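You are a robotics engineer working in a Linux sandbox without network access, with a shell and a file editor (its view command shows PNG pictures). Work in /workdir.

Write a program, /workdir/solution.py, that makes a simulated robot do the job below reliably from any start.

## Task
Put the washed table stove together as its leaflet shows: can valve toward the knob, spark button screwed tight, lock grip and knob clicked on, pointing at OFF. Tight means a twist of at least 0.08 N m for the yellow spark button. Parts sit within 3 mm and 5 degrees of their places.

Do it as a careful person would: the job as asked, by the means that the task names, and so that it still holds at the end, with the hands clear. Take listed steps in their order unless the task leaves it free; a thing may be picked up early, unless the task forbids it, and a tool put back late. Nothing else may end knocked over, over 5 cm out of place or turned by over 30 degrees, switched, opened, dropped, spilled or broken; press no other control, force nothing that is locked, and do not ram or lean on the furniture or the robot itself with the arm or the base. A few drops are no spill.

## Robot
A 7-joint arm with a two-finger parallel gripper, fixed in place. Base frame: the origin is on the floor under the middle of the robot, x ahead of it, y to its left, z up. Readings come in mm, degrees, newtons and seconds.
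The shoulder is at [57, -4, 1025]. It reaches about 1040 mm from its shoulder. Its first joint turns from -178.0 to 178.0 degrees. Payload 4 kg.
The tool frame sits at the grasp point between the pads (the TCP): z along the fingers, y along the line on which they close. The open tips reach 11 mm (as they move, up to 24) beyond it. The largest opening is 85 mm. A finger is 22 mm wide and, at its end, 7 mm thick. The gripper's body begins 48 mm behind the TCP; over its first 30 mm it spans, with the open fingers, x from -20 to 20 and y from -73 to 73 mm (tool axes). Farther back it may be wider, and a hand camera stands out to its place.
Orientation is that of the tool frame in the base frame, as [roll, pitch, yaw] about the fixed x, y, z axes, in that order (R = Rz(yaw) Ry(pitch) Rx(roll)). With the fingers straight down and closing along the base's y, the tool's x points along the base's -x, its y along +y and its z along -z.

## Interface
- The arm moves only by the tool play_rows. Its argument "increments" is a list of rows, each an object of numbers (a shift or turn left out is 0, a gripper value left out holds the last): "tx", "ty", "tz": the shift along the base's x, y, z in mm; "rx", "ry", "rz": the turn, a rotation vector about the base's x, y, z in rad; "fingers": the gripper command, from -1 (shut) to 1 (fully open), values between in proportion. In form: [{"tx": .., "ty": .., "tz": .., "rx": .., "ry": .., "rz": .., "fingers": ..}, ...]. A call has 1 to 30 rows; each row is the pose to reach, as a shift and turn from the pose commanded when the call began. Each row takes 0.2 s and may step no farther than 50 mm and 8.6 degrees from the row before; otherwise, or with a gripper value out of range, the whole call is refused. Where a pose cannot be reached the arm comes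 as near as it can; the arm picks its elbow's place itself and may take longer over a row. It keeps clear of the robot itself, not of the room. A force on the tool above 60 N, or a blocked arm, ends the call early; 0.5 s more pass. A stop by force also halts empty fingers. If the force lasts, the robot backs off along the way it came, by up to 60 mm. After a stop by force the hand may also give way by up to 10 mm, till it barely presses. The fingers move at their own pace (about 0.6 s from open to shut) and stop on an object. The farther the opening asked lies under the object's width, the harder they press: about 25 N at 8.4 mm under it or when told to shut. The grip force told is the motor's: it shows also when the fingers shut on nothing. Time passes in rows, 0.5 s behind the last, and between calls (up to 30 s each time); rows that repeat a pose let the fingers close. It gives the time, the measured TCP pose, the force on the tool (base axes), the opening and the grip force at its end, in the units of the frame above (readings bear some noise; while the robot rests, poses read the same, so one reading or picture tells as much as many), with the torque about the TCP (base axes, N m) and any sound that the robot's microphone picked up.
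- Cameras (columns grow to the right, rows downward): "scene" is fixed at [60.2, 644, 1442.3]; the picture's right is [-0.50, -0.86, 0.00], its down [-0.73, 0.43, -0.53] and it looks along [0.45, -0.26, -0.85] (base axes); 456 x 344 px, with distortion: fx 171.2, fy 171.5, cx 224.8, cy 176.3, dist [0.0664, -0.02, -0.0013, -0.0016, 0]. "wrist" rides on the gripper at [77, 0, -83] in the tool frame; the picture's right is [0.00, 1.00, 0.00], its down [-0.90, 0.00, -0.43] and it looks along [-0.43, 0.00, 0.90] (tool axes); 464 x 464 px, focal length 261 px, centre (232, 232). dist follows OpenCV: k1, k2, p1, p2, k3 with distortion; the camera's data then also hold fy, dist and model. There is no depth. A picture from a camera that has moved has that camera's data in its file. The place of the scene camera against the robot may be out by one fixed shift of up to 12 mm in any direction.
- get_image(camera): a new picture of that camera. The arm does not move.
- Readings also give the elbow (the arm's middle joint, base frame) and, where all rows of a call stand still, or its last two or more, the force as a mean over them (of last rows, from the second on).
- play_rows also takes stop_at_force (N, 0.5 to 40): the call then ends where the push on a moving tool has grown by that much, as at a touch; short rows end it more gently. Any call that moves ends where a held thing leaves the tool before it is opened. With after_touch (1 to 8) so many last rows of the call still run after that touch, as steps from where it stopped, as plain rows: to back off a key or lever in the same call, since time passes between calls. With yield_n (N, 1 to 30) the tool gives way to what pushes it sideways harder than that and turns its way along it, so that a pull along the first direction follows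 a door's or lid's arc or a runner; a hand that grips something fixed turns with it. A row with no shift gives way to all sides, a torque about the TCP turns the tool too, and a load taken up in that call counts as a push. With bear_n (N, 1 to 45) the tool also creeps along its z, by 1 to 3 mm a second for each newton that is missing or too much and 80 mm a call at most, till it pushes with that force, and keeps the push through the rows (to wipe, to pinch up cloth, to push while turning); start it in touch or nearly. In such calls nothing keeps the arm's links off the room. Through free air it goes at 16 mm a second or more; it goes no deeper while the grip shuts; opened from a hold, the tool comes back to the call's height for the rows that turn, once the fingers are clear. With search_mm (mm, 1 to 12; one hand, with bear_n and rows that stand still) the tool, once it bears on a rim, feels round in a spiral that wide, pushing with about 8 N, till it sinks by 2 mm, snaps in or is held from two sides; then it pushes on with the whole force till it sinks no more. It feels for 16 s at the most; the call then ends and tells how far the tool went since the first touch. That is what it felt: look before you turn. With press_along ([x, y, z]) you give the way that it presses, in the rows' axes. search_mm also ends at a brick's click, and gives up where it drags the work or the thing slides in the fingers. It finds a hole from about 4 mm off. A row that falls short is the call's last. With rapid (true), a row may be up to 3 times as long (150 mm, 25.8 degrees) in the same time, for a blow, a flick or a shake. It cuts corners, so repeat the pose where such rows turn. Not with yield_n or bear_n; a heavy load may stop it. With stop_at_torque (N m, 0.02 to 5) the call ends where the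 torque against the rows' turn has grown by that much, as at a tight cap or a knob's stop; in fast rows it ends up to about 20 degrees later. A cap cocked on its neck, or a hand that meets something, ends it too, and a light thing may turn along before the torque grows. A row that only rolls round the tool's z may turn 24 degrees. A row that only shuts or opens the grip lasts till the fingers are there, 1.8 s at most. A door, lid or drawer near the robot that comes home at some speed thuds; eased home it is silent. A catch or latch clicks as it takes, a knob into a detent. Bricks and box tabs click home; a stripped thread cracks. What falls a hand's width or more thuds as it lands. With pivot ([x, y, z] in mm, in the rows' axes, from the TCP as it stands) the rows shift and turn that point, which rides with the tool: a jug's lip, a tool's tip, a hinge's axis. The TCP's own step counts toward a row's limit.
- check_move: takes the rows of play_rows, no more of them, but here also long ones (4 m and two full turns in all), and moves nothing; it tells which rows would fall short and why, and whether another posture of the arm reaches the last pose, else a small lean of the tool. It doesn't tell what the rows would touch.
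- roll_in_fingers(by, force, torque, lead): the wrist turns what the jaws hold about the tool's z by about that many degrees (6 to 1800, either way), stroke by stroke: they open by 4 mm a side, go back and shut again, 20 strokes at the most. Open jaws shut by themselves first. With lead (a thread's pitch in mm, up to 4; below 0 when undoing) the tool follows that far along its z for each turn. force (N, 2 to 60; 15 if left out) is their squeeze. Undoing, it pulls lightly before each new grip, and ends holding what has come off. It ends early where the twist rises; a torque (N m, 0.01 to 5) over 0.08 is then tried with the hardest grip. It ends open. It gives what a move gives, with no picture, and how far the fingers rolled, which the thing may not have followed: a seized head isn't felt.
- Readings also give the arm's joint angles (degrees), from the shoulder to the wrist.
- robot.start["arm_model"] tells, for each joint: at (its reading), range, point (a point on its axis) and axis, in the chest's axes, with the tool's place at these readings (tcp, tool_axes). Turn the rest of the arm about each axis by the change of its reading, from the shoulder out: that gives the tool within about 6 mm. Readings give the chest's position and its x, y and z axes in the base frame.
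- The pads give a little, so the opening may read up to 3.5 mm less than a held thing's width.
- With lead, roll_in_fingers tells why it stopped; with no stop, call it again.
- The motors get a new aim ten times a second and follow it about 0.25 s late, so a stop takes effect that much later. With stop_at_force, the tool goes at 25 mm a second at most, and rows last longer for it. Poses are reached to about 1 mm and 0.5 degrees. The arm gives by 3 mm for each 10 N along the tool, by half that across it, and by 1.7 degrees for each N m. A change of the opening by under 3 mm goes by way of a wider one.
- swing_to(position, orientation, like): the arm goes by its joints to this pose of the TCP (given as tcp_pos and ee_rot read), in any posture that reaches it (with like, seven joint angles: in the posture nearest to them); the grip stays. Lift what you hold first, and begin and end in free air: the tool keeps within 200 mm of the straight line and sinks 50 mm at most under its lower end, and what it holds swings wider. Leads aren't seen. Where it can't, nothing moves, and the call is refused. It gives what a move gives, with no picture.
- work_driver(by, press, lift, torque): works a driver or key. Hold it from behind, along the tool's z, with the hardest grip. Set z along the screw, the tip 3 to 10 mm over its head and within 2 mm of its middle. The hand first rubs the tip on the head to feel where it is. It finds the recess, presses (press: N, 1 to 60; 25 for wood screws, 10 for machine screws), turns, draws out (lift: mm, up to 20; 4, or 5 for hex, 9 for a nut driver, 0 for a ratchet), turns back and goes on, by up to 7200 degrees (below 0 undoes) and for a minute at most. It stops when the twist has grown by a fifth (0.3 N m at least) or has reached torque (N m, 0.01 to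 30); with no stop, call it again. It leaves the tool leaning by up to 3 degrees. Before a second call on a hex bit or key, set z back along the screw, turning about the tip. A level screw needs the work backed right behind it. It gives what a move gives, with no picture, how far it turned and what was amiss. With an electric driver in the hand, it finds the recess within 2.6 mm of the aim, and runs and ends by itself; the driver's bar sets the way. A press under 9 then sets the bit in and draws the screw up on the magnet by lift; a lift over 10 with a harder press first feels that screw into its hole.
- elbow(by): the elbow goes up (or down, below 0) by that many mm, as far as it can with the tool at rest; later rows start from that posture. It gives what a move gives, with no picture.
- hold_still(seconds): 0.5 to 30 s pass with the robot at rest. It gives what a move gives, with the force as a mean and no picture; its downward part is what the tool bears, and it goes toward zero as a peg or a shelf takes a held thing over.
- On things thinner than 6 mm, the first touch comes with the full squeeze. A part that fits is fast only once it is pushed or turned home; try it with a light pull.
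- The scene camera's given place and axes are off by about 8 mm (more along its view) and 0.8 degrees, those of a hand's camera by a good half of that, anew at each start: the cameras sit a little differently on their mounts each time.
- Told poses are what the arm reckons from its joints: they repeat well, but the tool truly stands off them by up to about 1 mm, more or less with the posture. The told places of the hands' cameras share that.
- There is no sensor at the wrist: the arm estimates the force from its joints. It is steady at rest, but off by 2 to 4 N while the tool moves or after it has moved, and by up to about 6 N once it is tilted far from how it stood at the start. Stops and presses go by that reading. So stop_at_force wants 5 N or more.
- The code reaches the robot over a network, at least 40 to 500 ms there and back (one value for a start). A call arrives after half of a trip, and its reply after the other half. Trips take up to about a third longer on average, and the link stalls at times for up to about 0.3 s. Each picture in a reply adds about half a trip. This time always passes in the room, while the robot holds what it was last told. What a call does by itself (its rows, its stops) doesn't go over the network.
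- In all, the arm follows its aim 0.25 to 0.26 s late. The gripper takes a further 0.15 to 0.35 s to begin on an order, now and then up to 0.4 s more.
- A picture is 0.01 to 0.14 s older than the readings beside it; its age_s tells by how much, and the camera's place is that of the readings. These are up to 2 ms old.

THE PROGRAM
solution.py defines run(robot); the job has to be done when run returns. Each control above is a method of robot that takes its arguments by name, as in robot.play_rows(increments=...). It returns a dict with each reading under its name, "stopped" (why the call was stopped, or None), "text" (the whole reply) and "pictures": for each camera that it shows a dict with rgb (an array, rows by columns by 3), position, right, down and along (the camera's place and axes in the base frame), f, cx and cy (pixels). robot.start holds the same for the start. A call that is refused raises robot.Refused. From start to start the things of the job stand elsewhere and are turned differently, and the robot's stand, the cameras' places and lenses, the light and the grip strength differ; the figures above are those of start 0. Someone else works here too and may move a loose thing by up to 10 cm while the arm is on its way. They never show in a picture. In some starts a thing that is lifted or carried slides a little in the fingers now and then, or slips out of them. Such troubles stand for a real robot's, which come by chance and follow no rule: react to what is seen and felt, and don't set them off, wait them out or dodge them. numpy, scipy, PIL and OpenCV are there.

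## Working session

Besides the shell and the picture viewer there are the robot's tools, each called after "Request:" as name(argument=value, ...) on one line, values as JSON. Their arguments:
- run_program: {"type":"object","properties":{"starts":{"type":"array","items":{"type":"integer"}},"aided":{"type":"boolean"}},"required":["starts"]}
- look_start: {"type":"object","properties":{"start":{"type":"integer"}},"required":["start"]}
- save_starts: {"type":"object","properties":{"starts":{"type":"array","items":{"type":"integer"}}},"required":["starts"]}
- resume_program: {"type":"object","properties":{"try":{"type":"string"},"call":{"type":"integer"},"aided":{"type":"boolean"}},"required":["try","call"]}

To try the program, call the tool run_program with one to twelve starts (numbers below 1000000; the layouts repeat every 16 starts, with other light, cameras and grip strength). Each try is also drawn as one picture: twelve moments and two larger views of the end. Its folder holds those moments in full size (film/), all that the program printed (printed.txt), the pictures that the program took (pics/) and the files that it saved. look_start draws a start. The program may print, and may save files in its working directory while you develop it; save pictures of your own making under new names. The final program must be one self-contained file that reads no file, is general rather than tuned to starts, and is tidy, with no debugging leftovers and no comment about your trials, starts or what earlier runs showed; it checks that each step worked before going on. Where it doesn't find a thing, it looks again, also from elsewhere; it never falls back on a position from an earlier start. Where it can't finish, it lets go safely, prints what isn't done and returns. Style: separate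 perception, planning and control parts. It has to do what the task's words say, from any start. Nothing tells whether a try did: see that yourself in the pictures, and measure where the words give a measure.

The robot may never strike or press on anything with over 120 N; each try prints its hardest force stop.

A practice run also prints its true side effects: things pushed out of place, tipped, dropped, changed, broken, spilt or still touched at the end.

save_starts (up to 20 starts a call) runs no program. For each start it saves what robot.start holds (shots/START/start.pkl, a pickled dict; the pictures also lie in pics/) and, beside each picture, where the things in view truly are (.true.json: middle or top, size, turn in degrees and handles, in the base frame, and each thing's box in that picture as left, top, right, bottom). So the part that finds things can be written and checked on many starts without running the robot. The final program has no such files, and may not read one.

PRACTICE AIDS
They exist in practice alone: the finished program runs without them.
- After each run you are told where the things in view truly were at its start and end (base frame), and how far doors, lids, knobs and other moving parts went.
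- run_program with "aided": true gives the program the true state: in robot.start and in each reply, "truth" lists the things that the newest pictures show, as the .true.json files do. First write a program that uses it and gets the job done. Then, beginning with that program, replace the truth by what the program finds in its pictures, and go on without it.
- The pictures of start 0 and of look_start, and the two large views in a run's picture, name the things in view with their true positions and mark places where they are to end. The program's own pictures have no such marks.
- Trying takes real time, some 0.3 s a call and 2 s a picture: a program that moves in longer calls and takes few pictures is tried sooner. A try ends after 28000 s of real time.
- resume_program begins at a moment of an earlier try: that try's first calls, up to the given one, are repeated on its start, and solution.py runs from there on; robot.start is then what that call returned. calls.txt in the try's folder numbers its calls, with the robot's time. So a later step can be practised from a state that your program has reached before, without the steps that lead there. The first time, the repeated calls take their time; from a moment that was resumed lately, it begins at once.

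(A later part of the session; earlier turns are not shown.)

Request:
run_program(starts=[48,49,50,51,52,53,54,55,56,57,58,59], aided=true)

```text
start 48: the program ran to its end; ended at 838 s after 447 calls; force stops 0; side effects: none; picture: runs/020_start48/film.png
truly, at the start (base frame, mm): red stove case middle [446.0, 595.0, 777.0], turned -48.0 degrees; steel drip pan middle [260.0, 789.0, 749.0], turned -39.0 degrees; grey burner head middle [73.0, 751.0, 757.0], turned 56.0 degrees; brass burner cap middle [216.0, 549.0, 748.0], turned -147.0 degrees; black wind ring middle [161.0, 624.0, 753.0], turned -45.0 degrees; pot support middle [115.0, 555.0, 764.0], turned 137.0 degrees; pot support middle [412.0, 385.0, 764.0], turned 33.0 degrees; pot support middle [262.0, 479.0, 764.0], turned -30.0 degrees; pot support middle [398.0, 287.0, 764.0], turned -142.0 degrees; grey can cradle middle [625.0, 462.0, 754.0], turned -49.0 degrees; orange gas can middle [475.0, 329.0, 805.0], turned -149.0 degrees; black can cover middle [774.0, 379.0, 762.0], turned 92.0 degrees; green battery middle [301.0, 382.0, 765.0], turned 35.0 degrees; gas knob middle [438.0, 211.0, 749.0], turned 173.0 degrees; blue lock grip middle [611.0, 258.0, 752.0], turned -21.0 degrees; yellow spark button middle [536.0, 402.0, 753.0], turned -59.0 degrees
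truly, at the end (base frame, mm): red stove case middle [446.0, 595.0, 777.0], turned -48.0 degrees; steel drip pan middle [421.0, 643.0, 807.0], turned -48.0 degrees; grey burner head middle [420.0, 642.0, 815.0], turned -53.0 degrees; brass burner cap middle [420.0, 643.0, 834.0], turned 134.0 degrees; black wind ring middle [420.0, 643.0, 815.0], turned 59.0 degrees; pot support middle [488.0, 640.0, 826.0], turned -3.0 degrees; pot support middle [418.0, 576.0, 826.0], turned -93.0 degrees; pot support middle [425.0, 710.0, 826.0], turned 87.0 degrees; pot support middle [354.0, 647.0, 826.0], turned 177.0 degrees; black can cover middle [532.0, 547.0, 816.0], turned 132.0 degrees; gas knob middle [473.0, 457.0, 808.0], turned -49.0 degrees; blue lock grip middle [378.0, 530.0, 811.0], turned -111.0 degrees; yellow spark button middle [433.0, 499.0, 812.0], turned -60.0 degrees; stove leaflet middle [648.0, 726.0, 873.0], turned -48.0 degrees
#447 end: cpu 110 wall 1344 rss 337

start 49: the program ran to its end; ended at 1423 s after 711 calls; force stops 0; side effects: none; picture: runs/020_start49/film.png
truly, at the start (base frame, mm): red stove case middle [320.0, 587.0, 777.0], turned -44.0 degrees; steel drip pan middle [102.0, 811.0, 749.0], turned -44.0 degrees; grey burner head middle [-46.0, 756.0, 757.0], turned -1.0 degrees; brass burner cap middle [98.0, 509.0, 748.0], turned 43.0 degrees; black wind ring middle [2.0, 607.0, 753.0], turned -48.0 degrees; pot support middle [-136.0, 647.0, 764.0], turned -33.0 degrees; pot support middle [370.0, 286.0, 764.0], turned 84.0 degrees; pot support middle [319.0, 352.0, 764.0], turned -83.0 degrees; pot support middle [197.0, 416.0, 764.0], turned 116.0 degrees; grey can cradle middle [566.0,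 463.0, 754.0], turned 137.0 degrees; orange gas can middle [483.0, 317.0, 805.0], turned -44.0 degrees; black can cover middle [673.0, 304.0, 762.0], turned -40.0 degrees; green battery middle [488.0, 167.0, 765.0], turned -118.0 degrees; gas knob middle [325.0, 229.0, 749.0], turned 122.0 degrees; blue lock grip middle [414.0, 141.0, 752.0], turned 173.0 degrees; yellow spark button middle [428.0, 260.0, 753.0], turned 178.0 degrees
truly, at the end (base frame, mm): red stove case middle [320.0, 587.0, 777.0], turned -44.0 degrees; steel drip pan middle [291.0, 634.0, 807.0], turned -134.0 degrees; grey burner head middle [290.0, 633.0, 815.0], turned 34.0 degrees; brass burner cap middle [291.0, 632.0, 834.0], turned -53.0 degrees; black wind ring middle [290.0, 634.0, 815.0], turned 41.0 degrees; pot support middle [292.0, 567.0, 826.0], turned -89.0 degrees; pot support middle [223.0, 632.0, 826.0], turned -179.0 degrees; pot support middle [290.0, 701.0, 826.0], turned 91.0 degrees; pot support middle [358.0, 635.0, 826.0], turned 0.0 degrees; black can cover middle [408.0, 546.0, 816.0], turned -44.0 degrees; gas knob middle [357.0, 452.0, 808.0], turned -44.0 degrees; blue lock grip middle [423.0, 236.0, 752.0], turned 118.0 degrees; yellow spark button middle [313.0, 491.0, 812.0], turned 60.0 degrees; stove leaflet middle [485.0, 797.0, 873.0], turned -52.0 degrees
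#96 burner cap: it is not where it was
#491 spark button: it does not go in
#566 lock grip: it slipped out of the fingers
#661 FAILED the lock grip could not be fitted
#711 end: cpu 340 wall 2161 rss 365

start 50: the program ran to its end; ended at 952 s after 550 calls; force stops 0; side effects: none; picture: runs/020_start50/film.png
truly, at the start (base frame, mm): red stove case middle [341.0, 558.0, 777.0], turned -48.0 degrees; steel drip pan middle [166.0, 752.0, 749.0], turned -49.0 degrees; grey burner head middle [-78.0, 651.0, 757.0], turned 98.0 degrees; brass burner cap middle [196.0, 465.0, 748.0], turned -31.0 degrees; black wind ring middle [30.0, 566.0, 753.0], turned -176.0 degrees; pot support middle [218.0, 360.0, 764.0], turned -126.0 degrees; pot support middle [154.0, 532.0, 764.0], turned 165.0 degrees; pot support middle [288.0, 364.0, 764.0], turned -160.0 degrees; pot support middle [325.0, 254.0, 764.0], turned 53.0 degrees; grey can cradle middle [509.0, 413.0, 754.0], turned -53.0 degrees; orange gas can middle [430.0, 282.0, 805.0], turned -103.0 degrees; black can cover middle [704.0, 389.0, 762.0], turned -77.0 degrees; green battery middle [484.0, 119.0, 765.0], turned 98.0 degrees; gas knob middle [392.0, 185.0, 749.0], turned 52.0 degrees; blue lock grip middle [506.0, 155.0, 752.0], turned -152.0 degrees; yellow spark button middle [422.0, 127.0, 753.0], turned 123.0 degrees
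truly, at the end (base frame, mm): red stove case middle [341.0, 558.0, 777.0], turned -48.0 degrees; steel drip pan middle [314.0, 606.0, 807.0], turned 42.0 degrees; grey burner head middle [315.0, 607.0, 815.0], turned 98.0 degrees; brass burner cap middle [316.0, 607.0, 834.0], turned -30.0 degrees; black wind ring middle [314.0, 605.0, 815.0], turned -12.0 degrees; pot support middle [381.0, 602.0, 826.0], turned -3.0 degrees; pot support middle [318.0, 673.0, 826.0], turned 87.0 degrees; pot support middle [248.0, 610.0, 826.0], turned 177.0 degrees; pot support middle [310.0, 539.0, 826.0], turned -93.0 degrees; black can cover middle [425.0, 510.0, 816.0], turned -48.0 degrees; gas knob middle [367.0, 421.0, 808.0], turned -48.0 degrees; blue lock grip middle [273.0, 495.0, 811.0], turned 118.0 degrees; yellow spark button middle [327.0, 463.0, 812.0], turned 125.0 degrees; stove leaflet middle [540.0, 726.0, 873.0], turned -52.0 degrees
#425 gas knob: it slipped out of the fingers
#504 gas knob: it is not where it was
#550 end: cpu 84 wall 1418 rss 340

start 51: the program ran to its end; ended at 811 s after 411 calls; force stops 0; side effects: none; picture: runs/020_start51/film.png
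truly, at the start (base frame, mm): red stove case middle [450.0, 584.0, 777.0], turned -44.0 degrees; steel drip pan middle [316.0, 839.0, 749.0], turned 130.0 degrees; grey burner head middle [45.0, 672.0, 757.0], turned 50.0 degrees; brass burner cap middle [245.0, 522.0, 748.0], turned -15.0 degrees; black wind ring middle [220.0, 681.0, 753.0], turned -65.0 degrees; pot support middle [212.0, 462.0, 764.0], turned -61.0 degrees; pot support middle [128.0, 557.0, 764.0], turned -78.0 degrees; pot support middle [382.0, 385.0, 764.0], turned 150.0 degrees; pot support middle [469.0, 336.0, 764.0], turned -134.0 degrees; grey can cradle middle [642.0, 423.0, 754.0], turned -44.0 degrees; orange gas can middle [550.0, 319.0, 805.0], turned 79.0 degrees; black can cover middle [764.0, 359.0, 762.0], turned -60.0 degrees; green battery middle [416.0, 250.0, 765.0], turned 20.0 degrees; gas knob middle [474.0, 266.0, 749.0], turned -130.0 degrees; blue lock grip middle [638.0, 230.0, 752.0], turned -90.0 degrees; yellow spark button middle [494.0, 191.0, 753.0], turned -61.0 degrees
truly, at the end (base frame, mm): red stove case middle [450.0, 584.0, 777.0], turned -44.0 degrees; steel drip pan middle [420.0, 631.0, 807.0], turned 136.0 degrees; grey burner head middle [420.0, 630.0, 815.0], turned -71.0 degrees; brass burner cap middle [420.0, 630.0, 834.0], turned -135.0 degrees; black wind ring middle [419.0, 631.0, 815.0], turned -18.0 degrees; pot support middle [486.0, 632.0, 826.0], turned 1.0 degrees; pot support middle [420.0, 564.0, 826.0], turned -89.0 degrees; pot support middle [419.0, 698.0, 826.0], turned 91.0 degrees; pot support middle [353.0, 630.0, 826.0], turned -179.0 degrees; black can cover middle [538.0, 542.0, 816.0], turned -44.0 degrees; gas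 knob middle [485.0, 449.0, 808.0], turned -44.0 degrees; blue lock grip middle [386.0, 516.0, 811.0], turned 180.0 degrees; yellow spark button middle [442.0, 488.0, 812.0], turned -60.0 degrees; stove leaflet middle [681.0, 730.0, 873.0], turned -53.0 degrees; stained membrane filter middle [739.0, 187.0, 816.0], turned -45.0 degrees
#411 end: cpu 55 wall 1256 rss 336

start 52: the program ran to its end; ended at 1044 s after 534 calls; force stops 0; side effects: none; picture: runs/020_start52/film.png
truly, at the start (base frame, mm): red stove case middle [504.0, 512.0, 777.0], turned -48.0 degrees; steel drip pan middle [320.0, 712.0, 749.0], turned -46.0 degrees; grey burner head middle [150.0, 617.0, 762.0], turned 123.0 degrees; brass burner cap middle [189.0, 498.0, 748.0], turned -114.0 degrees; black wind ring middle [240.0, 578.0, 753.0], turned -45.0 degrees; pot support middle [341.0, 458.0, 764.0], turned 168.0 degrees; pot support middle [408.0, 340.0, 764.0], turned -155.0 degrees; pot support middle [290.0, 410.0, 764.0], turned -15.0 degrees; pot support middle [702.0, 115.0, 764.0], turned -34.0 degrees; grey can cradle middle [661.0, 361.0, 754.0], turned -52.0 degrees; orange gas can middle [499.0, 253.0, 805.0], turned 31.0 degrees; black can cover middle [778.0, 299.0, 762.0], turned -48.0 degrees; green battery middle [660.0, 224.0, 765.0], turned 51.0 degrees; gas knob middle [614.0, 118.0, 749.0], turned -115.0 degrees; blue lock grip middle [748.0, 148.0, 752.0], turned -120.0 degrees; yellow spark button middle [574.0, 184.0, 753.0], turned 134.0 degrees
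truly, at the end (base frame, mm): red stove case middle [504.0, 512.0, 777.0], turned -48.0 degrees; steel drip pan middle [478.0, 558.0, 807.0], turned 42.0 degrees; grey burner head middle [479.0, 560.0, 815.0], turned 17.0 degrees; brass burner cap middle [478.0, 560.0, 834.0], turned 97.0 degrees; black wind ring middle [477.0, 558.0, 815.0], turned 105.0 degrees; pot support middle [481.0, 626.0, 826.0], turned 87.0 degrees; pot support middle [411.0, 562.0, 826.0], turned 177.0 degrees; pot support middle [544.0, 555.0, 826.0], turned -3.0 degrees; pot support middle [474.0, 491.0, 826.0], turned -93.0 degrees; black can cover middle [589.0, 465.0, 816.0], turned -48.0 degrees; gas knob middle [531.0, 375.0, 808.0], turned -48.0 degrees; blue lock grip middle [436.0, 448.0, 811.0], turned 134.0 degrees; yellow spark button middle [491.0, 416.0, 812.0], turned 136.0 degrees; stove leaflet middle [672.0, 730.0, 873.0], turned -47.0 degrees
#311 gas can: it is not where it was
#328 gas can: the fingers did not get hold of it
#452 lock grip: it is not where it was
#534 end: cpu 172 wall 1574 rss 331

start 53: the program ran to its end; ended at 842 s after 440 calls; force stops 0; side effects: none; picture: runs/020_start53/film.png
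truly, at the start (base frame, mm): red stove case middle [500.0, 500.0, 777.0], turned -45.0 degrees; steel drip pan middle [324.0, 724.0, 749.0], turned -42.0 degrees; grey burner head middle [132.0, 665.0, 757.0], turned 50.0 degrees; brass burner cap middle [306.0, 429.0, 748.0], turned 56.0 degrees; black wind ring middle [214.0, 542.0, 753.0], turned -45.0 degrees; pot support middle [387.0, 399.0, 764.0], turned 140.0 degrees; pot support middle [279.0, 603.0, 764.0], turned 144.0 degrees; pot support middle [368.0, 356.0, 764.0], turned -54.0 degrees; pot support middle [725.0, 156.0, 764.0], turned -150.0 degrees; grey can cradle middle [691.0, 320.0, 754.0], turned -35.0 degrees; orange gas can middle [599.0, 238.0, 805.0], turned 42.0 degrees; black can cover middle [890.0, 374.0, 762.0], turned -86.0 degrees; green battery middle [485.0, 299.0, 765.0], turned -76.0 degrees; gas knob middle [588.0, 151.0, 749.0], turned -51.0 degrees; blue lock grip middle [649.0, 186.0, 752.0], turned -24.0 degrees; yellow spark button middle [640.0, 120.0, 753.0], turned -51.0 degrees
truly, at the end (base frame, mm): red stove case middle [500.0, 500.0, 777.0], turned -45.0 degrees; steel drip pan middle [473.0, 546.0, 807.0], turned -45.0 degrees; grey burner head middle [471.0, 546.0, 815.0], turned 107.0 degrees; brass burner cap middle [472.0, 546.0, 834.0], turned 99.0 degrees; black wind ring middle [472.0, 546.0, 815.0], turned 74.0 degrees; pot support middle [405.0, 546.0, 826.0], turned -180.0 degrees; pot support middle [473.0, 613.0, 826.0], turned 90.0 degrees; pot support middle [540.0, 546.0, 826.0], turned 0.0 degrees; pot support middle [473.0, 479.0, 826.0], turned -90.0 degrees; black can cover middle [588.0, 456.0, 816.0], turned -45.0 degrees; gas knob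 middle [534.0, 364.0, 808.0], turned -46.0 degrees; blue lock grip middle [436.0, 433.0, 811.0], turned -114.0 degrees; yellow spark button middle [491.0, 404.0, 812.0], turned -56.0 degrees; stove leaflet middle [679.0, 714.0, 873.0], turned -42.0 degrees; stained membrane filter middle [810.0, 117.0, 816.0], turned -45.0 degrees
#440 end: cpu 62 wall 1286 rss 337

start 54: the program ran to its end; ended at 856 s after 447 calls; force stops 0; side effects: none; picture: runs/020_start54/film.png
truly, at the start (base frame, mm): red stove case middle [281.0, 534.0, 777.0], turned -44.0 degrees; steel drip pan middle [72.0, 750.0, 749.0], turned 31.0 degrees; grey burner head middle [-83.0, 598.0, 757.0], turned 168.0 degrees; brass burner cap middle [178.0, 373.0, 748.0], turned -171.0 degrees; black wind ring middle [74.0, 429.0, 753.0], turned -141.0 degrees; pot support middle [139.0, 320.0, 764.0], turned -48.0 degrees; pot support middle [231.0, 244.0, 764.0], turned 137.0 degrees; pot support middle [509.0, 172.0, 764.0], turned -175.0 degrees; pot support middle [415.0, 137.0, 764.0], turned -76.0 degrees; grey can cradle middle [491.0, 373.0, 754.0], turned -44.0 degrees; orange gas can middle [376.0, 246.0, 805.0], turned -45.0 degrees; black can cover middle [607.0, 264.0, 762.0], turned -43.0 degrees; green battery middle [268.0, 255.0, 765.0], turned -146.0 degrees; gas knob middle [315.0, 189.0, 749.0], turned -177.0 degrees; blue lock grip middle [459.0, 270.0, 752.0], turned 162.0 degrees; yellow spark button middle [421.0, 54.0, 753.0], turned 77.0 degrees
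truly, at the end (base frame, mm): red stove case middle [281.0, 534.0, 777.0], turned -44.0 degrees; steel drip pan middle [251.0, 580.0, 807.0], turned -44.0 degrees; grey burner head middle [251.0, 579.0, 815.0], turned 166.0 degrees; brass burner cap middle [251.0, 580.0, 834.0], turned -173.0 degrees; black wind ring middle [251.0, 580.0, 815.0], turned 26.0 degrees; pot support middle [318.0, 581.0, 826.0], turned 1.0 degrees; pot support middle [184.0, 579.0, 826.0], turned -179.0 degrees; pot support middle [252.0, 512.0, 826.0], turned -88.0 degrees; pot support middle [250.0, 647.0, 826.0], turned 92.0 degrees; black can cover middle [369.0, 493.0, 816.0], turned -43.0 degrees; gas knob middle [317.0, 399.0, 808.0], turned -45.0 degrees; blue lock grip middle [217.0, 466.0, 811.0], turned 72.0 degrees; yellow spark button middle [274.0, 438.0, 812.0], turned 124.0 degrees; stove leaflet middle [568.0, 601.0, 873.0], turned -51.0 degrees
#265 gas can: the fingers did not get hold of it
#447 end: cpu 76 wall 1353 rss 331

start 55: the program ran to its end; ended at 1104 s after 624 calls; force stops 0; side effects: none; picture: runs/020_start55/film.png
truly, at the start (base frame, mm): red stove case middle [365.0, 571.0, 777.0], turned -48.0 degrees; steel drip pan middle [185.0, 804.0, 749.0], turned -51.0 degrees; grey burner head middle [37.0, 720.0, 762.0], turned -116.0 degrees; brass burner cap middle [140.0, 547.0, 748.0], turned 55.0 degrees; black wind ring middle [60.0, 601.0, 753.0], turned -50.0 degrees; pot support middle [91.0, 493.0, 764.0], turned 151.0 degrees; pot support middle [221.0, 459.0, 764.0], turned -59.0 degrees; pot support middle [358.0, 272.0, 764.0], turned -146.0 degrees; pot support middle [202.0, 379.0, 764.0], turned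 137.0 degrees; grey can cradle middle [540.0, 393.0, 754.0], turned -42.0 degrees; orange gas can middle [421.0, 338.0, 805.0], turned -129.0 degrees; black can cover middle [709.0, 331.0, 762.0], turned 13.0 degrees; green battery middle [566.0, 302.0, 765.0], turned -180.0 degrees; gas knob middle [344.0, 359.0, 749.0], turned 47.0 degrees; blue lock grip middle [553.0, 205.0, 752.0], turned -61.0 degrees; yellow spark button middle [496.0, 290.0, 753.0], turned 35.0 degrees
truly, at the end (base frame, mm): red stove case middle [365.0, 571.0, 777.0], turned -48.0 degrees; steel drip pan middle [341.0, 618.0, 807.0], turned -138.0 degrees; grey burner head middle [339.0, 618.0, 815.0], turned 120.0 degrees; brass burner cap middle [339.0, 619.0, 834.0], turned 53.0 degrees; black wind ring middle [340.0, 617.0, 815.0], turned 159.0 degrees; pot support middle [344.0, 685.0, 826.0], turned 87.0 degrees; pot support middle [407.0, 614.0, 826.0], turned -3.0 degrees; pot support middle [338.0, 551.0, 826.0], turned -93.0 degrees; pot support middle [274.0, 622.0, 826.0], turned 177.0 degrees; black can cover middle [450.0, 522.0, 816.0], turned -48.0 degrees; gas knob middle [391.0, 433.0, 808.0], turned -49.0 degrees; blue lock grip middle [297.0, 507.0, 811.0], turned -150.0 degrees; yellow spark button middle [351.0, 475.0, 812.0], turned 36.0 degrees; stove leaflet middle [616.0, 684.0, 873.0], turned -45.0 degrees; stained membrane filter middle [668.0, 187.0, 816.0], turned -45.0 degrees
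#65 burner head: it slipped out of the fingers
#82 burner head: it is not where it was
#283 pot support: it has slid in the fingers
#363 pot support: it has slid in the fingers
#620 end: cpu 208 wall 1670 rss 387

start 56: the program ran to its end; ended at 1008 s after 550 calls; force stops 0; side effects: none; picture: runs/020_start56/film.png
truly, at the start (base frame, mm): red stove case middle [323.0, 489.0, 777.0], turned -43.0 degrees; steel drip pan middle [133.0, 693.0, 749.0], turned -40.0 degrees; grey burner head middle [174.0, 384.0, 757.0], turned -44.0 degrees; brass burner cap middle [116.0, 431.0, 748.0], turned -45.0 degrees; black wind ring middle [36.0, 483.0, 753.0], turned 40.0 degrees; pot support middle [107.0, 360.0, 764.0], turned -56.0 degrees; pot support middle [221.0, 351.0, 764.0], turned -131.0 degrees; pot support middle [348.0, 231.0, 764.0], turned -127.0 degrees; pot support middle [455.0, 33.0, 764.0], turned 135.0 degrees; grey can cradle middle [484.0, 320.0, 754.0], turned -63.0 degrees; orange gas can middle [402.0, 180.0, 805.0], turned -141.0 degrees; black can cover middle [676.0, 276.0, 762.0], turned 62.0 degrees; green battery middle [523.0, 213.0, 765.0], turned -125.0 degrees; gas knob middle [272.0, 244.0, 749.0], turned 173.0 degrees; blue lock grip middle [595.0, 172.0, 752.0], turned 155.0 degrees; yellow spark button middle [422.0, 98.0, 753.0], turned 32.0 degrees
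truly, at the end (base frame, mm): red stove case middle [323.0, 489.0, 777.0], turned -43.0 degrees; steel drip pan middle [295.0, 535.0, 807.0], turned -43.0 degrees; grey burner head middle [293.0, 534.0, 815.0], turned -124.0 degrees; brass burner cap middle [294.0, 534.0, 834.0], turned 148.0 degrees; black wind ring middle [296.0, 535.0, 815.0], turned 57.0 degrees; pot support middle [293.0, 602.0, 826.0], turned 92.0 degrees; pot support middle [362.0, 537.0, 826.0], turned 2.0 degrees; pot support middle [296.0, 468.0, 826.0], turned -88.0 degrees; pot support middle [227.0, 532.0, 826.0], turned -178.0 degrees; black can cover middle [412.0, 447.0, 816.0], turned 136.0 degrees; gas knob middle [360.0, 354.0, 808.0], turned -44.0 degrees; blue lock grip middle [260.0, 420.0, 811.0], turned 65.0 degrees; yellow spark button middle [317.0, 392.0, 812.0], turned 32.0 degrees; stove leaflet middle [547.0, 614.0, 873.0], turned -39.0 degrees
#63 burner head: it slipped out of the fingers
#233 pot support: it has slid in the fingers
#393 battery: it slipped out of the fingers
#550 end: cpu 135 wall 1541 rss 390

start 57: the program ran to its end; ended at 803 s after 406 calls; force stops 0; side effects: none; picture: runs/020_start57/film.png
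truly, at the start (base frame, mm): red stove case middle [333.0, 548.0, 777.0], turned -40.0 degrees; steel drip pan middle [173.0, 771.0, 749.0], turned -51.0 degrees; grey burner head middle [-57.0, 607.0, 757.0], turned 119.0 degrees; brass burner cap middle [128.0, 476.0, 748.0], turned -103.0 degrees; black wind ring middle [59.0, 547.0, 753.0], turned -43.0 degrees; pot support middle [317.0, 329.0, 764.0], turned -9.0 degrees; pot support middle [174.0, 405.0, 764.0], turned 90.0 degrees; pot support middle [265.0, 263.0, 764.0], turned 120.0 degrees; pot support middle [478.0, 214.0, 764.0], turned -32.0 degrees; grey can cradle middle [516.0, 414.0, 754.0], turned -36.0 degrees; orange gas can middle [417.0, 276.0, 805.0], turned -60.0 degrees; black can cover middle [598.0, 322.0, 762.0], turned -45.0 degrees; green battery middle [457.0, 84.0, 765.0], turned 36.0 degrees; gas knob middle [372.0, 201.0, 749.0], turned -78.0 degrees; blue lock grip middle [709.0, 324.0, 752.0], turned -86.0 degrees; yellow spark button middle [483.0, 125.0, 753.0], turned -17.0 degrees
truly, at the end (base frame, mm): red stove case middle [333.0, 548.0, 777.0], turned -40.0 degrees; steel drip pan middle [302.0, 591.0, 807.0], turned -131.0 degrees; grey burner head middle [301.0, 591.0, 815.0], turned 118.0 degrees; brass burner cap middle [301.0, 592.0, 834.0], turned -104.0 degrees; black wind ring middle [302.0, 591.0, 815.0], turned 152.0 degrees; pot support middle [369.0, 596.0, 826.0], turned 5.0 degrees; pot support middle [236.0, 586.0, 826.0], turned -176.0 degrees; pot support middle [307.0, 525.0, 826.0], turned -85.0 degrees; pot support middle [297.0, 659.0, 826.0], turned 95.0 degrees; black can cover middle [424.0, 512.0, 816.0], turned -40.0 degrees; gas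 knob middle [378.0, 415.0, 808.0], turned -40.0 degrees; blue lock grip middle [275.0, 476.0, 811.0], turned -26.0 degrees; yellow spark button middle [333.0, 451.0, 812.0], turned -19.0 degrees; stove leaflet middle [527.0, 764.0, 873.0], turned -40.0 degrees
#406 end: cpu 67 wall 1226 rss 337

start 58: the program ran to its end; ended at 831 s after 423 calls; force stops 0; side effects: none; picture: runs/020_start58/film.png
truly, at the start (base frame, mm): red stove case middle [409.0, 402.0, 777.0], turned -45.0 degrees; steel drip pan middle [173.0, 638.0, 749.0], turned 39.0 degrees; grey burner head middle [43.0, 533.0, 762.0], turned -20.0 degrees; brass burner cap middle [192.0, 368.0, 748.0], turned -46.0 degrees; black wind ring middle [132.0, 448.0, 753.0], turned -47.0 degrees; pot support middle [118.0, 358.0, 764.0], turned -44.0 degrees; pot support middle [323.0, 229.0, 764.0], turned -124.0 degrees; pot support middle [360.0, 118.0, 764.0], turned -173.0 degrees; pot support middle [227.0, 291.0, 764.0], turned -90.0 degrees; grey can cradle middle [642.0, 297.0, 754.0], turned -51.0 degrees; orange gas can middle [469.0, 111.0, 805.0], turned -61.0 degrees; black can cover middle [713.0, 160.0, 762.0], turned 48.0 degrees; green battery middle [280.0, 182.0, 765.0], turned -37.0 degrees; gas knob middle [418.0, 178.0, 749.0], turned 59.0 degrees; blue lock grip middle [571.0, 140.0, 752.0], turned -4.0 degrees; yellow spark button middle [461.0, 10.0, 753.0], turned 34.0 degrees
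truly, at the end (base frame, mm): red stove case middle [409.0, 402.0, 777.0], turned -45.0 degrees; steel drip pan middle [382.0, 448.0, 807.0], turned -46.0 degrees; grey burner head middle [381.0, 448.0, 815.0], turned -19.0 degrees; brass burner cap middle [382.0, 449.0, 834.0], turned -46.0 degrees; black wind ring middle [382.0, 448.0, 815.0], turned 178.0 degrees; pot support middle [382.0, 516.0, 826.0], turned 89.0 degrees; pot support middle [448.0, 448.0, 826.0], turned -1.0 degrees; pot support middle [381.0, 381.0, 826.0], turned -91.0 degrees; pot support middle [314.0, 449.0, 826.0], turned 180.0 degrees; black can cover middle [497.0, 358.0, 816.0], turned 135.0 degrees; gas knob middle [442.0, 266.0, 808.0], turned -44.0 degrees; blue lock grip middle [344.0, 335.0, 811.0], turned -94.0 degrees; yellow spark button middle [400.0, 306.0, 812.0], turned 35.0 degrees; stove leaflet middle [556.0, 646.0, 873.0], turned -39.0 degrees; stained membrane filter middle [704.0, 11.0, 816.0], turned -45.0 degrees
#423 end: cpu 60 wall 1265 rss 336

start 59: the program ran to its end; ended at 855 s after 412 calls; force stops 0; side effects: none; picture: runs/020_start59/film.png
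truly, at the start (base frame, mm): red stove case middle [427.0, 560.0, 777.0], turned -48.0 degrees; steel drip pan middle [270.0, 799.0, 749.0], turned -142.0 degrees; grey burner head middle [30.0, 651.0, 757.0], turned -160.0 degrees; brass burner cap middle [206.0, 506.0, 748.0], turned -19.0 degrees; black wind ring middle [152.0, 621.0, 753.0], turned -151.0 degrees; pot support middle [368.0, 340.0, 764.0], turned 37.0 degrees; pot support middle [315.0, 454.0, 764.0], turned -48.0 degrees; pot support middle [270.0, 414.0, 764.0], turned 117.0 degrees; pot support middle [328.0, 371.0, 764.0], turned -132.0 degrees; grey can cradle middle [638.0, 395.0, 754.0], turned -44.0 degrees; orange gas can middle [528.0, 330.0, 805.0], turned -65.0 degrees; black can cover middle [768.0, 339.0, 762.0], turned 125.0 degrees; green battery middle [638.0, 560.0, 765.0], turned 54.0 degrees; gas knob middle [412.0, 261.0, 749.0], turned 102.0 degrees; blue lock grip middle [574.0, 210.0, 752.0], turned -136.0 degrees; yellow spark button middle [657.0, 214.0, 753.0], turned 125.0 degrees
truly, at the end (base frame, mm): red stove case middle [427.0, 560.0, 777.0], turned -48.0 degrees; steel drip pan middle [401.0, 608.0, 807.0], turned 131.0 degrees; grey burner head middle [402.0, 608.0, 815.0], turned -17.0 degrees; brass burner cap middle [402.0, 608.0, 834.0], turned -115.0 degrees; black wind ring middle [400.0, 608.0, 815.0], turned 14.0 degrees; pot support middle [397.0, 541.0, 826.0], turned -94.0 degrees; pot support middle [404.0, 675.0, 826.0], turned 86.0 degrees; pot support middle [335.0, 613.0, 826.0], turned 176.0 degrees; pot support middle [467.0, 604.0, 826.0], turned -3.0 degrees; black can cover middle [513.0, 513.0, 816.0], turned 131.0 degrees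; gas knob middle [453.0, 423.0, 808.0], turned -48.0 degrees; blue lock grip middle [359.0, 497.0, 811.0], turned 135.0 degrees; yellow spark button middle [413.0, 465.0, 812.0], turned 124.0 degrees; stove leaflet middle [674.0, 730.0, 873.0], turned -43.0 degrees; stained membrane filter middle [739.0, 187.0, 816.0], turned -45.0 degrees
#412 end: cpu 57 wall 1276 rss 336
```

```bash
cd /workdir; cat lg.sh; W=220 ./lg.sh 020_start49 545 665 | cut -c1-220 | head -150
```

```text
#!/bin/bash
# lg.sh run [from to]: events, or all lines between two calls
f=$(ls -d /workdir/runs/$1* | head -1)/log.txt
if [ -n "$2" ]; then awk -v a=$2 -v b=$3 '/^ #[0-9]+/{n=substr($1,2)+0} n>=a&&n<=b' $f | cut -c1-${W:-190}
else grep -v "^ #\|^   [a-z]\|^  insert\|REFIT burner head False .0.0" $f | uniq | sed 's/np.float64//g' | cut -c1-${W:-190}; fi
 #545 roll_ t=940 z=841.6 F=[ 0.6 -0.2  0.9] w=41.1/0.0 q3=32 q7=-166  {'fingers rolled': '800.0', 'strokes': '6'}
 #546 play_3 t=942 z=841.6 F=[ 0.8 -0.2  1. ] w=36.3/0.1 q3=32 q7=-166  
 #547 play_2 t=943 z=843.8 F=[ 0.3 -0.1 -0.4] w=36.3/0.1 q3=32 q7=-166  
 #548 roll_ t=1002 z=847.3 F=[ 1.4 -0.7 -0.2] w=38.7/0.1 q3=-16 q7=-4 the twist at the wrist rose to the torque asked for {'fingers rolled': '255.0', 'strokes': '5'}
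 #549 play_3 t=1003 z=847.3 F=[ 1.  -0.7 -0.1] w=36.7/0.1 q3=-16 q7=-4  
 #550 play_2 t=1004 z=841.7 F=[ 0.8 -0.9  1.3] w=36.7/0.0 q3=-16 q7=-4  
 #551 roll_ t=1016 z=845.9 F=[-1.9  0.1  0.5] w=38.7/0.1 q3=-16 q7=-6 the twist at the wrist rose to the torque asked for {'fingers rolled': '1.0', 'strokes': '2'}
 #552 play_4 t=1018 z=861.2 F=[ 0.1  0.  -0.4] w=38.7/0.0 q3=-16 q7=-6  
 #553 play_3 t=1019 z=887.8 F=[ 0.1 -0.4 -0.1] w=38.7/0.0 q3=-16 q7=-5  
 #554 play_3 t=1020 z=887.8 F=[ 0.1 -0.3 -0.1] w=85.1/0.1 q3=-16 q7=-5  
 #555 pic
   refit stove case True [0.61, 1.0] [0.1, 0.6, 0.0, 0.0, 0.0, -0.1] err [0.4, 0.2, 3.1] tilt 0.0/0
   SITS spark button False [0.55, 1.0] [0.3, 0.0] [0.75, 1.0] [3.2, 2.4] err [0.6, -0.2, 0.2] tilt 0.0/0
PLAN #555 lock grip 1s cost 0.1 grip 0.1 w19.6/37.6 lean 15>15 tilt 0>0 drop 0  [377.6, -257.0, 12.3]
 #556 play_11 t=1025 z=877.7 F=[0.1 0.7 1.3] w=37.2/0.0 q3=-8 q7=13  
 #557 pic
   refit lock grip True [0.52, 1.0] [-0.3, 0.4, 0.0, 0.0, 0.0, 0.0] err [0.0, -0.4, 0.5] tilt 0.0/0
 #558 play_5 t=1027 z=801.0 F=[0.2 0.3 0.5] w=37.2/0.0 q3=-7 q7=11  
 #559 pic
   refit lock grip True [0.54, 0.91] [-0.1, -1.2, 0.0, 0.0, 0.0, 0.0] err [-0.9, -1.2, 0.5] tilt 0.0/0
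 #560 play_2 t=1028 z=796.3 F=[ 0.1 -0.3  0.3] w=37.2/0.1 q3=-7 q7=10  
 #561 play_6 t=1029 z=772.2 F=[0.5 0.1 1.9] w=37.2/0.0 q3=-6 q7=9  
 #562 play_3 t=1031 z=772.2 F=[0.1 0.4 1.9] w=19.6/39.7 q3=-6 q7=9  
 #563 pic
   REFIT lock grip False [0.43, 0.51] [-0.0, -0.3, 0.0, -0.0, 0.0, 0.0] err [-0.9, -1.2, -0.5] tilt 0.0/0
 #564 play_4 t=1032 z=787.7 F=[ 0.5  0.9 -1.3] w=19.6/40.2 q3=-7 q7=10  
 #565 play_2 t=1034 z=797.2 F=[-0.4  0.2  0. ] w=19.6/39.8 q3=-7 q7=10  
 #566 play_21 t=1036 z=833.3 F=[-1.2 -0.6  0.6] w=0.0/29.6 q3=-9 q7=-6 stopped in row 9: the held thing left the tool; the commanded pose is  
lock grip: it slipped out of the fingers
  LET_GO #566
 #567 play_3 t=1038 z=833.3 F=[-1.6 -0.5  0.1] w=24.9/0.0 q3=-9 q7=-6  
 #568 play_4 t=1039 z=848.2 F=[-0.2  0.   0. ] w=24.9/0.1 q3=-9 q7=-6  
 #569 play_3 t=1040 z=891.5 F=[-1.3  1.2 -0.4] w=24.9/0.1 q3=-10 q7=-5  
  REVIEW #569
 #570 play_8 t=1042 z=937.8 F=[0.7 0.3 0.6] w=84.7/0.0 q3=-3 q7=-47  
 #571 pic
 #572 play_8 t=1044 z=954.2 F=[ 1.2  0.1 -1. ] w=84.7/0.1 q3=-7 q7=-2  
 #573 pic
 #574 play_8 t=1047 z=938.9 F=[ 0.6 -1.1  1.2] w=84.7/0.0 q3=-10 q7=42  
 #575 pic
   refit stove case True [0.56, 1.0] [-0.6, -0.6, 0.0, 0.0, 0.0, 0.3] err [-0.5, 0.1, 3.1] tilt 0.0/0
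   RECOVER lock grip 0.76 1s seats 1 [(0.76, 180), (0.75, 180), (0.75, 179), (0.75, 179), (0.75, 180), (0.59, 3)] at [317.8, -182.9, 12.3] err [0.1, -0.6, 0.5] tilt 180.0/180
   refit gas knob True [0.7, 1.0] [-0.0, -0.5, 0.0, 0.0, 0.0, 1.0] err [-0.1, -0.6, 0.4] tilt 0.0/0
   refit lock grip True [0.74, 1.0] [-0.0, -0.0, 0.0, -0.0, 0.0, -0.0] err [0.1, -0.6, 0.5] tilt 180.0/180
PLAN #575 lock grip 12s NONE
  REVIEW #575
 #576 play_14 t=1064 z=938.2 F=[1.1 0.8 0.3] w=84.7/0.1 q3=8 q7=-38  
 #577 pic
 #578 play_7 t=1066 z=954.0 F=[ 1.4 -0.3  0.3] w=84.7/0.1 q3=2 q7=-0  
 #579 pic
 #580 play_7 t=1068 z=978.8 F=[0.1 0.  0.2] w=84.7/0.0 q3=1 q7=39  
 #581 pic
   refit stove case True [0.64, 1.0] [0.0, 0.4, 0.0, 0.0, 0.0, -0.2] err [-0.2, 0.5, 3.1] tilt 0.0/0
   RECOVER lock grip 0.77 1s seats 1 [(0.77, 180), (0.77, 180), (0.77, 179), (0.77, 180), (0.77, 180), (0.6, 3)] at [318.3, -181.6, 12.3] err [0.2, -0.1, 0.5] tilt 180.0/180
   refit gas knob True [0.72, 1.0] [0.1, 0.5, 0.0, 0.0, 0.0, 0.4] err [-0.3, -0.1, 0.4] tilt 0.0/0
   refit lock grip True [0.76, 1.0] [0.0, 0.0, 0.0, -0.0, 0.0, -0.0] err [0.2, -0.1, 0.5] tilt 180.0/180
PLAN #581 lock grip 12s NONE
  REVIEW #581
 #582 play_13 t=1084 z=938.2 F=[-0.4  0.7 -0.2] w=84.7/0.1 q3=12 q7=-37  
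 #583 pic
 #584 play_7 t=1086 z=953.6 F=[ 0.3  0.3 -0.6] w=84.7/0.0 q3=6 q7=0  
 #585 pic
 #586 play_8 t=1089 z=968.6 F=[ 0.4 -0.6  0.2] w=84.7/0.1 q3=2 q7=41  
 #587 pic
   refit stove case True [0.61, 1.0] [0.1, -0.1, 0.0, 0.0, 0.0, 0.0] err [-0.2, 0.3, 3.1] tilt 0.0/0
   RECOVER lock grip 0.73 1s seats 1 [(0.73, 180), (0.72, 179), (0.72, 180), (0.71, 176), (0.71, 180), (0.55, 3)] at [318.3, -181.8, 12.3] err [0.1, -0.4, 0.5] tilt 180.0/180
   refit gas knob True [0.7, 1.0] [-0.1, -0.2, 0.0, 0.0, 0.0, -0.7] err [-0.3, -0.3, 0.4] tilt 0.0/0
   refit lock grip True [0.71, 1.0] [0.0, 0.0, 0.0, -0.0, 0.0, -0.0] err [0.1, -0.4, 0.5] tilt 180.0/180
PLAN #587 lock grip 12s NONE
  REVIEW #587
 #588 play_13 t=1105 z=938.2 F=[-0.6  1.2  0.3] w=84.7/0.0 q3=16 q7=-35  
 #589 pic
 #590 play_8 t=1107 z=954.0 F=[-0.6  0.9  0.1] w=84.7/0.1 q3=9 q7=4  
 #591 pic
 #592 play_7 t=1110 z=979.4 F=[0.8 0.2 0.1] w=84.7/0.2 q3=7 q7=41  
 #593 pic
   refit stove case True [0.62, 1.0] [-0.3, 0.1, 0.0, 0.0, 0.0, -0.0] err [-0.4, 0.6, 3.1] tilt 0.0/0
   RECOVER lock grip 0.74 1s seats 1 [(0.74, 179), (0.74, 179), (0.74, 180), (0.74, 180), (0.74, 179), (0.6, 3)] at [318.2, -181.7, 12.3] err [-0.1, -0.0, 0.5] tilt 180.0/180
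   refit gas knob True [0.72, 1.0] [-0.2, 0.4, 0.0, 0.0, 0.0, -0.5] err [-0.7, -0.1, 0.4] tilt 0.0/0
   refit lock grip True [0.71, 1.0] [-0.0, -0.0, 0.0, -0.0, 0.0, -0.0] err [-0.2, -0.0, 0.5] tilt 180.0/180
PLAN #593 lock grip 12s NONE
  REVIEW #593
 #594 play_13 t=1127 z=937.5 F=[-1.4 -0.5  1. ] w=84.7/0.0 q3=20 q7=-33  
 #595 pic
 #596 play_8 t=1129 z=954.0 F=[0.2 0.8 0.7] w=84.7/0.1 q3=13 q7=4  
 #597 pic
 #598 play_7 t=1132 z=968.6 F=[0.5 0.3 0.2] w=84.7/0.0 q3=12 q7=44  
 #599 pic
   refit stove case True [0.61, 1.0] [0.3, -0.1, 0.0, 0.0, 0.0, -0.0] err [-0.2, 0.3, 3.1] tilt 0.0/0
   RECOVER lock grip 0.74 1s seats 1 [(0.74, 180), (0.74, 179), (0.74, 179), (0.74, 180), (0.74, 180), (0.58, 2)] at [318.4, -181.5, 12.3] err [0.2, -0.4, 0.5] tilt 180.0/180
   refit gas knob True [0.7, 1.0] [0.2, -0.4, 0.0, 0.0, 0.0, -0.2] err [-0.3, -0.3, 0.4] tilt 0.0/0
   refit lock grip True [0.72, 1.0] [-0.0, -0.0, 0.0, -0.0, 0.0, -0.0] err [0.2, -0.4, 0.5] tilt 180.0/180
PLAN #599 lock grip 12s NONE
  REVIEW #599
 #600 play_13 t=1148 z=938.6 F=[-0.7  0.3  0.3] w=84.7/0.0 q3=23 q7=-32  
 #601 swing t=1150 z=938.7 F=[0.5 0.1 0.6] w=84.7/0.0 q3=-0 q7=-42  
 #602 pic
 #603 play_8 t=1152 z=955.3 F=[ 0.8  1.2 -1.3] w=84.7/0.1 q3=-7 q7=-2  
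 #604 pic
 #605 play_7 t=1154 z=978.3 F=[-0.8  1.4 -0.1] w=84.7/0.1 q3=-10 q7=35  
 #606 pic
   refit stove case True [0.62, 1.0] [0.0, -0.1, 0.0, 0.0, 0.0, 0.1] err [-0.3, 0.2, 3.1] tilt 0.0/0
   RECOVER lock grip 0.71 1s seats 1 [(0.71, 180), (0.71, 179), (0.71, 179), (0.7, 176), (0.7, 176), (0.58, 3)] at [317.9, -181.9, 12.3] err [0.1, -0.2, 0.5] tilt 180.0/180
   refit gas knob True [0.71, 1.0] [0.0, 0.1, 0.0, 0.0, 0.0, 0.3] err [-0.4, -0.2, 0.4] tilt 0.0/0
   refit lock grip True [0.69, 1.0] [-0.0, 0.0, 0.0, -0.0, 0.0, -0.0] err [0.1, -0.2, 0.5] tilt 180.0/180
PLAN #606 lock grip 14s NONE
  REVIEW #606
 #607 play_13 t=1173 z=937.3 F=[-0.4  0.   0. ] w=84.7/0.0 q3=3 q7=-42  
 #608 pic
 #609 play_8 t=1175 z=954.4 F=[ 1.5 -1.2  0.2] w=84.7/0.0 q3=-4 q7=-1  
 #610 pic
 #611 play_7 t=1177 z=968.7 F=[ 0.9 -0.5  1.1] w=84.7/0.1 q3=-8 q7=37  
 #612 pic
   refit stove case True [0.6, 1.0] [-0.1, 0.1, 0.0, 0.0, 0.0, -0.1] err [-0.3, 0.3, 3.1] tilt 0.0/0
   RECOVER lock grip 0.71 1s seats 1 [(0.71, 176), (0.71, 176), (0.71, 176), (0.71, 176), (0.71, 176), (0.59, 3)] at [318.4, -181.4, 11.3] err [0.2, -0.2, -0.5] tilt 176.6/180
   refit gas knob True [0.71, 1.0] [-0.1, 0.1, 0.0, 0.0, 0.0, -0.4] err [-0.5, -0.1, 0.4] tilt 0.0/0
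   refit lock grip True [0.76, 1.0] [0.0, 0.0, -0.0, -0.0, 0.0, -0.1] err [0.2, -0.2, -0.5] tilt 176.6/180
PLAN #612 lock grip 9s NONE
  REVIEW #612
 #613 play_13 t=1191 z=937.8 F=[-1.   0.8  0.6] w=84.7/0.1 q3=5 q7=-40  
 #614 pic
 #615 play_8 t=1194 z=954.1 F=[-0.6  0.  -0.3] w=84.7/0.1 q3=-1 q7=-2  
 #616 pic
 #617 play_7 t=1196 z=979.2 F=[-0.3 -0.8  2.1] w=84.7/0.1 q3=-2 q7=38  
 #618 pic
   refit stove case True [0.61, 1.0] [-0.0, 0.2, 0.0, 0.0, 0.0, -0.1] err [-0.2, 0.5, 3.1] tilt 0.0/0
   RECOVER lock grip 0.75 1s seats 1 [(0.75, 179), (0.75, 176), (0.74, 176), (0.74, 176), (0.74, 176), (0.74, 176)] at [318.5, -181.5, 12.3] err [0.0, -0.3, 0.5] tilt 180.0/180
   refit gas knob True [0.71, 1.0] [0.1, -0.1, 0.0, 0.0, 0.0, 0.6] err [-0.3, -0.2, 0.4] tilt 0.0/0
   refit lock grip True [0.71, 1.0] [0.0, 0.0, 0.0, -0.0, 0.0, -0.0] err [0.0, -0.3, 0.5] tilt 180.0/180
PLAN #618 lock grip 10s NONE
  REVIEW #618
 #619 play_13 t=1211 z=937.1 F=[-0.1  0.8 -0.4] w=84.7/0.0 q3=9 q7=-39  
 #620 pic
 #621 play_8 t=1214 z=955.2 F=[ 0.5  0.9 -0.8] w=84.7/0.0 q3=2 q7=1  
 #622 pic
 #623 play_7 t=1216 z=968.0 F=[0.2 0.5 0.4] w=84.7/0.1 q3=-1 q7=40  
 #624 pic
   refit stove case True [0.63, 1.0] [0.1, -0.3, 0.0, 0.0, 0.0, 0.1] err [-0.3, 0.3, 3.1] tilt 0.0/0
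   RECOVER lock grip 0.7 1s seats 1 [(0.7, 180), (0.7, 180), (0.69, 179), (0.69, 179), (0.69, 180), (0.58, 2)] at [318.4, -181.4, 12.3] err [0.2, -0.3, 0.5] tilt 180.0/180
   refit gas knob True [0.71, 1.0] [-0.1, -0.1, 0.0, 0.0, 0.0, -0.3] err [-0.3, -0.3, 0.4] tilt 0.0/0
   refit lock grip True [0.68, 1.0] [-0.0, 0.0, 0.0, -0.0, 0.0, -0.0] err [0.2, -0.3, 0.5] tilt 180.0/180
PLAN #624 lock grip 10s NONE
  REVIEW #624
 #625 play_13 t=1231 z=938.3 F=[0.6 1.4 0.7] w=84.7/0.1 q3=14 q7=-36  
 #626 pic
 #627 play_8 t=1234 z=954.1 F=[ 1.2 -0.2 -1.4] w=84.7/0.0 q3=7 q7=2  
 #628 pic
 #629 play_7 t=1236 z=979.0 F=[-0.7 -0.6  0.6] w=84.7/0.0 q3=4 q7=40  
 #630 pic
   refit stove case True [0.63, 1.0] [-0.0, 0.1, 0.0, 0.0, 0.0, -0.0] err [-0.3, 0.3, 3.1] tilt 0.0/0
```

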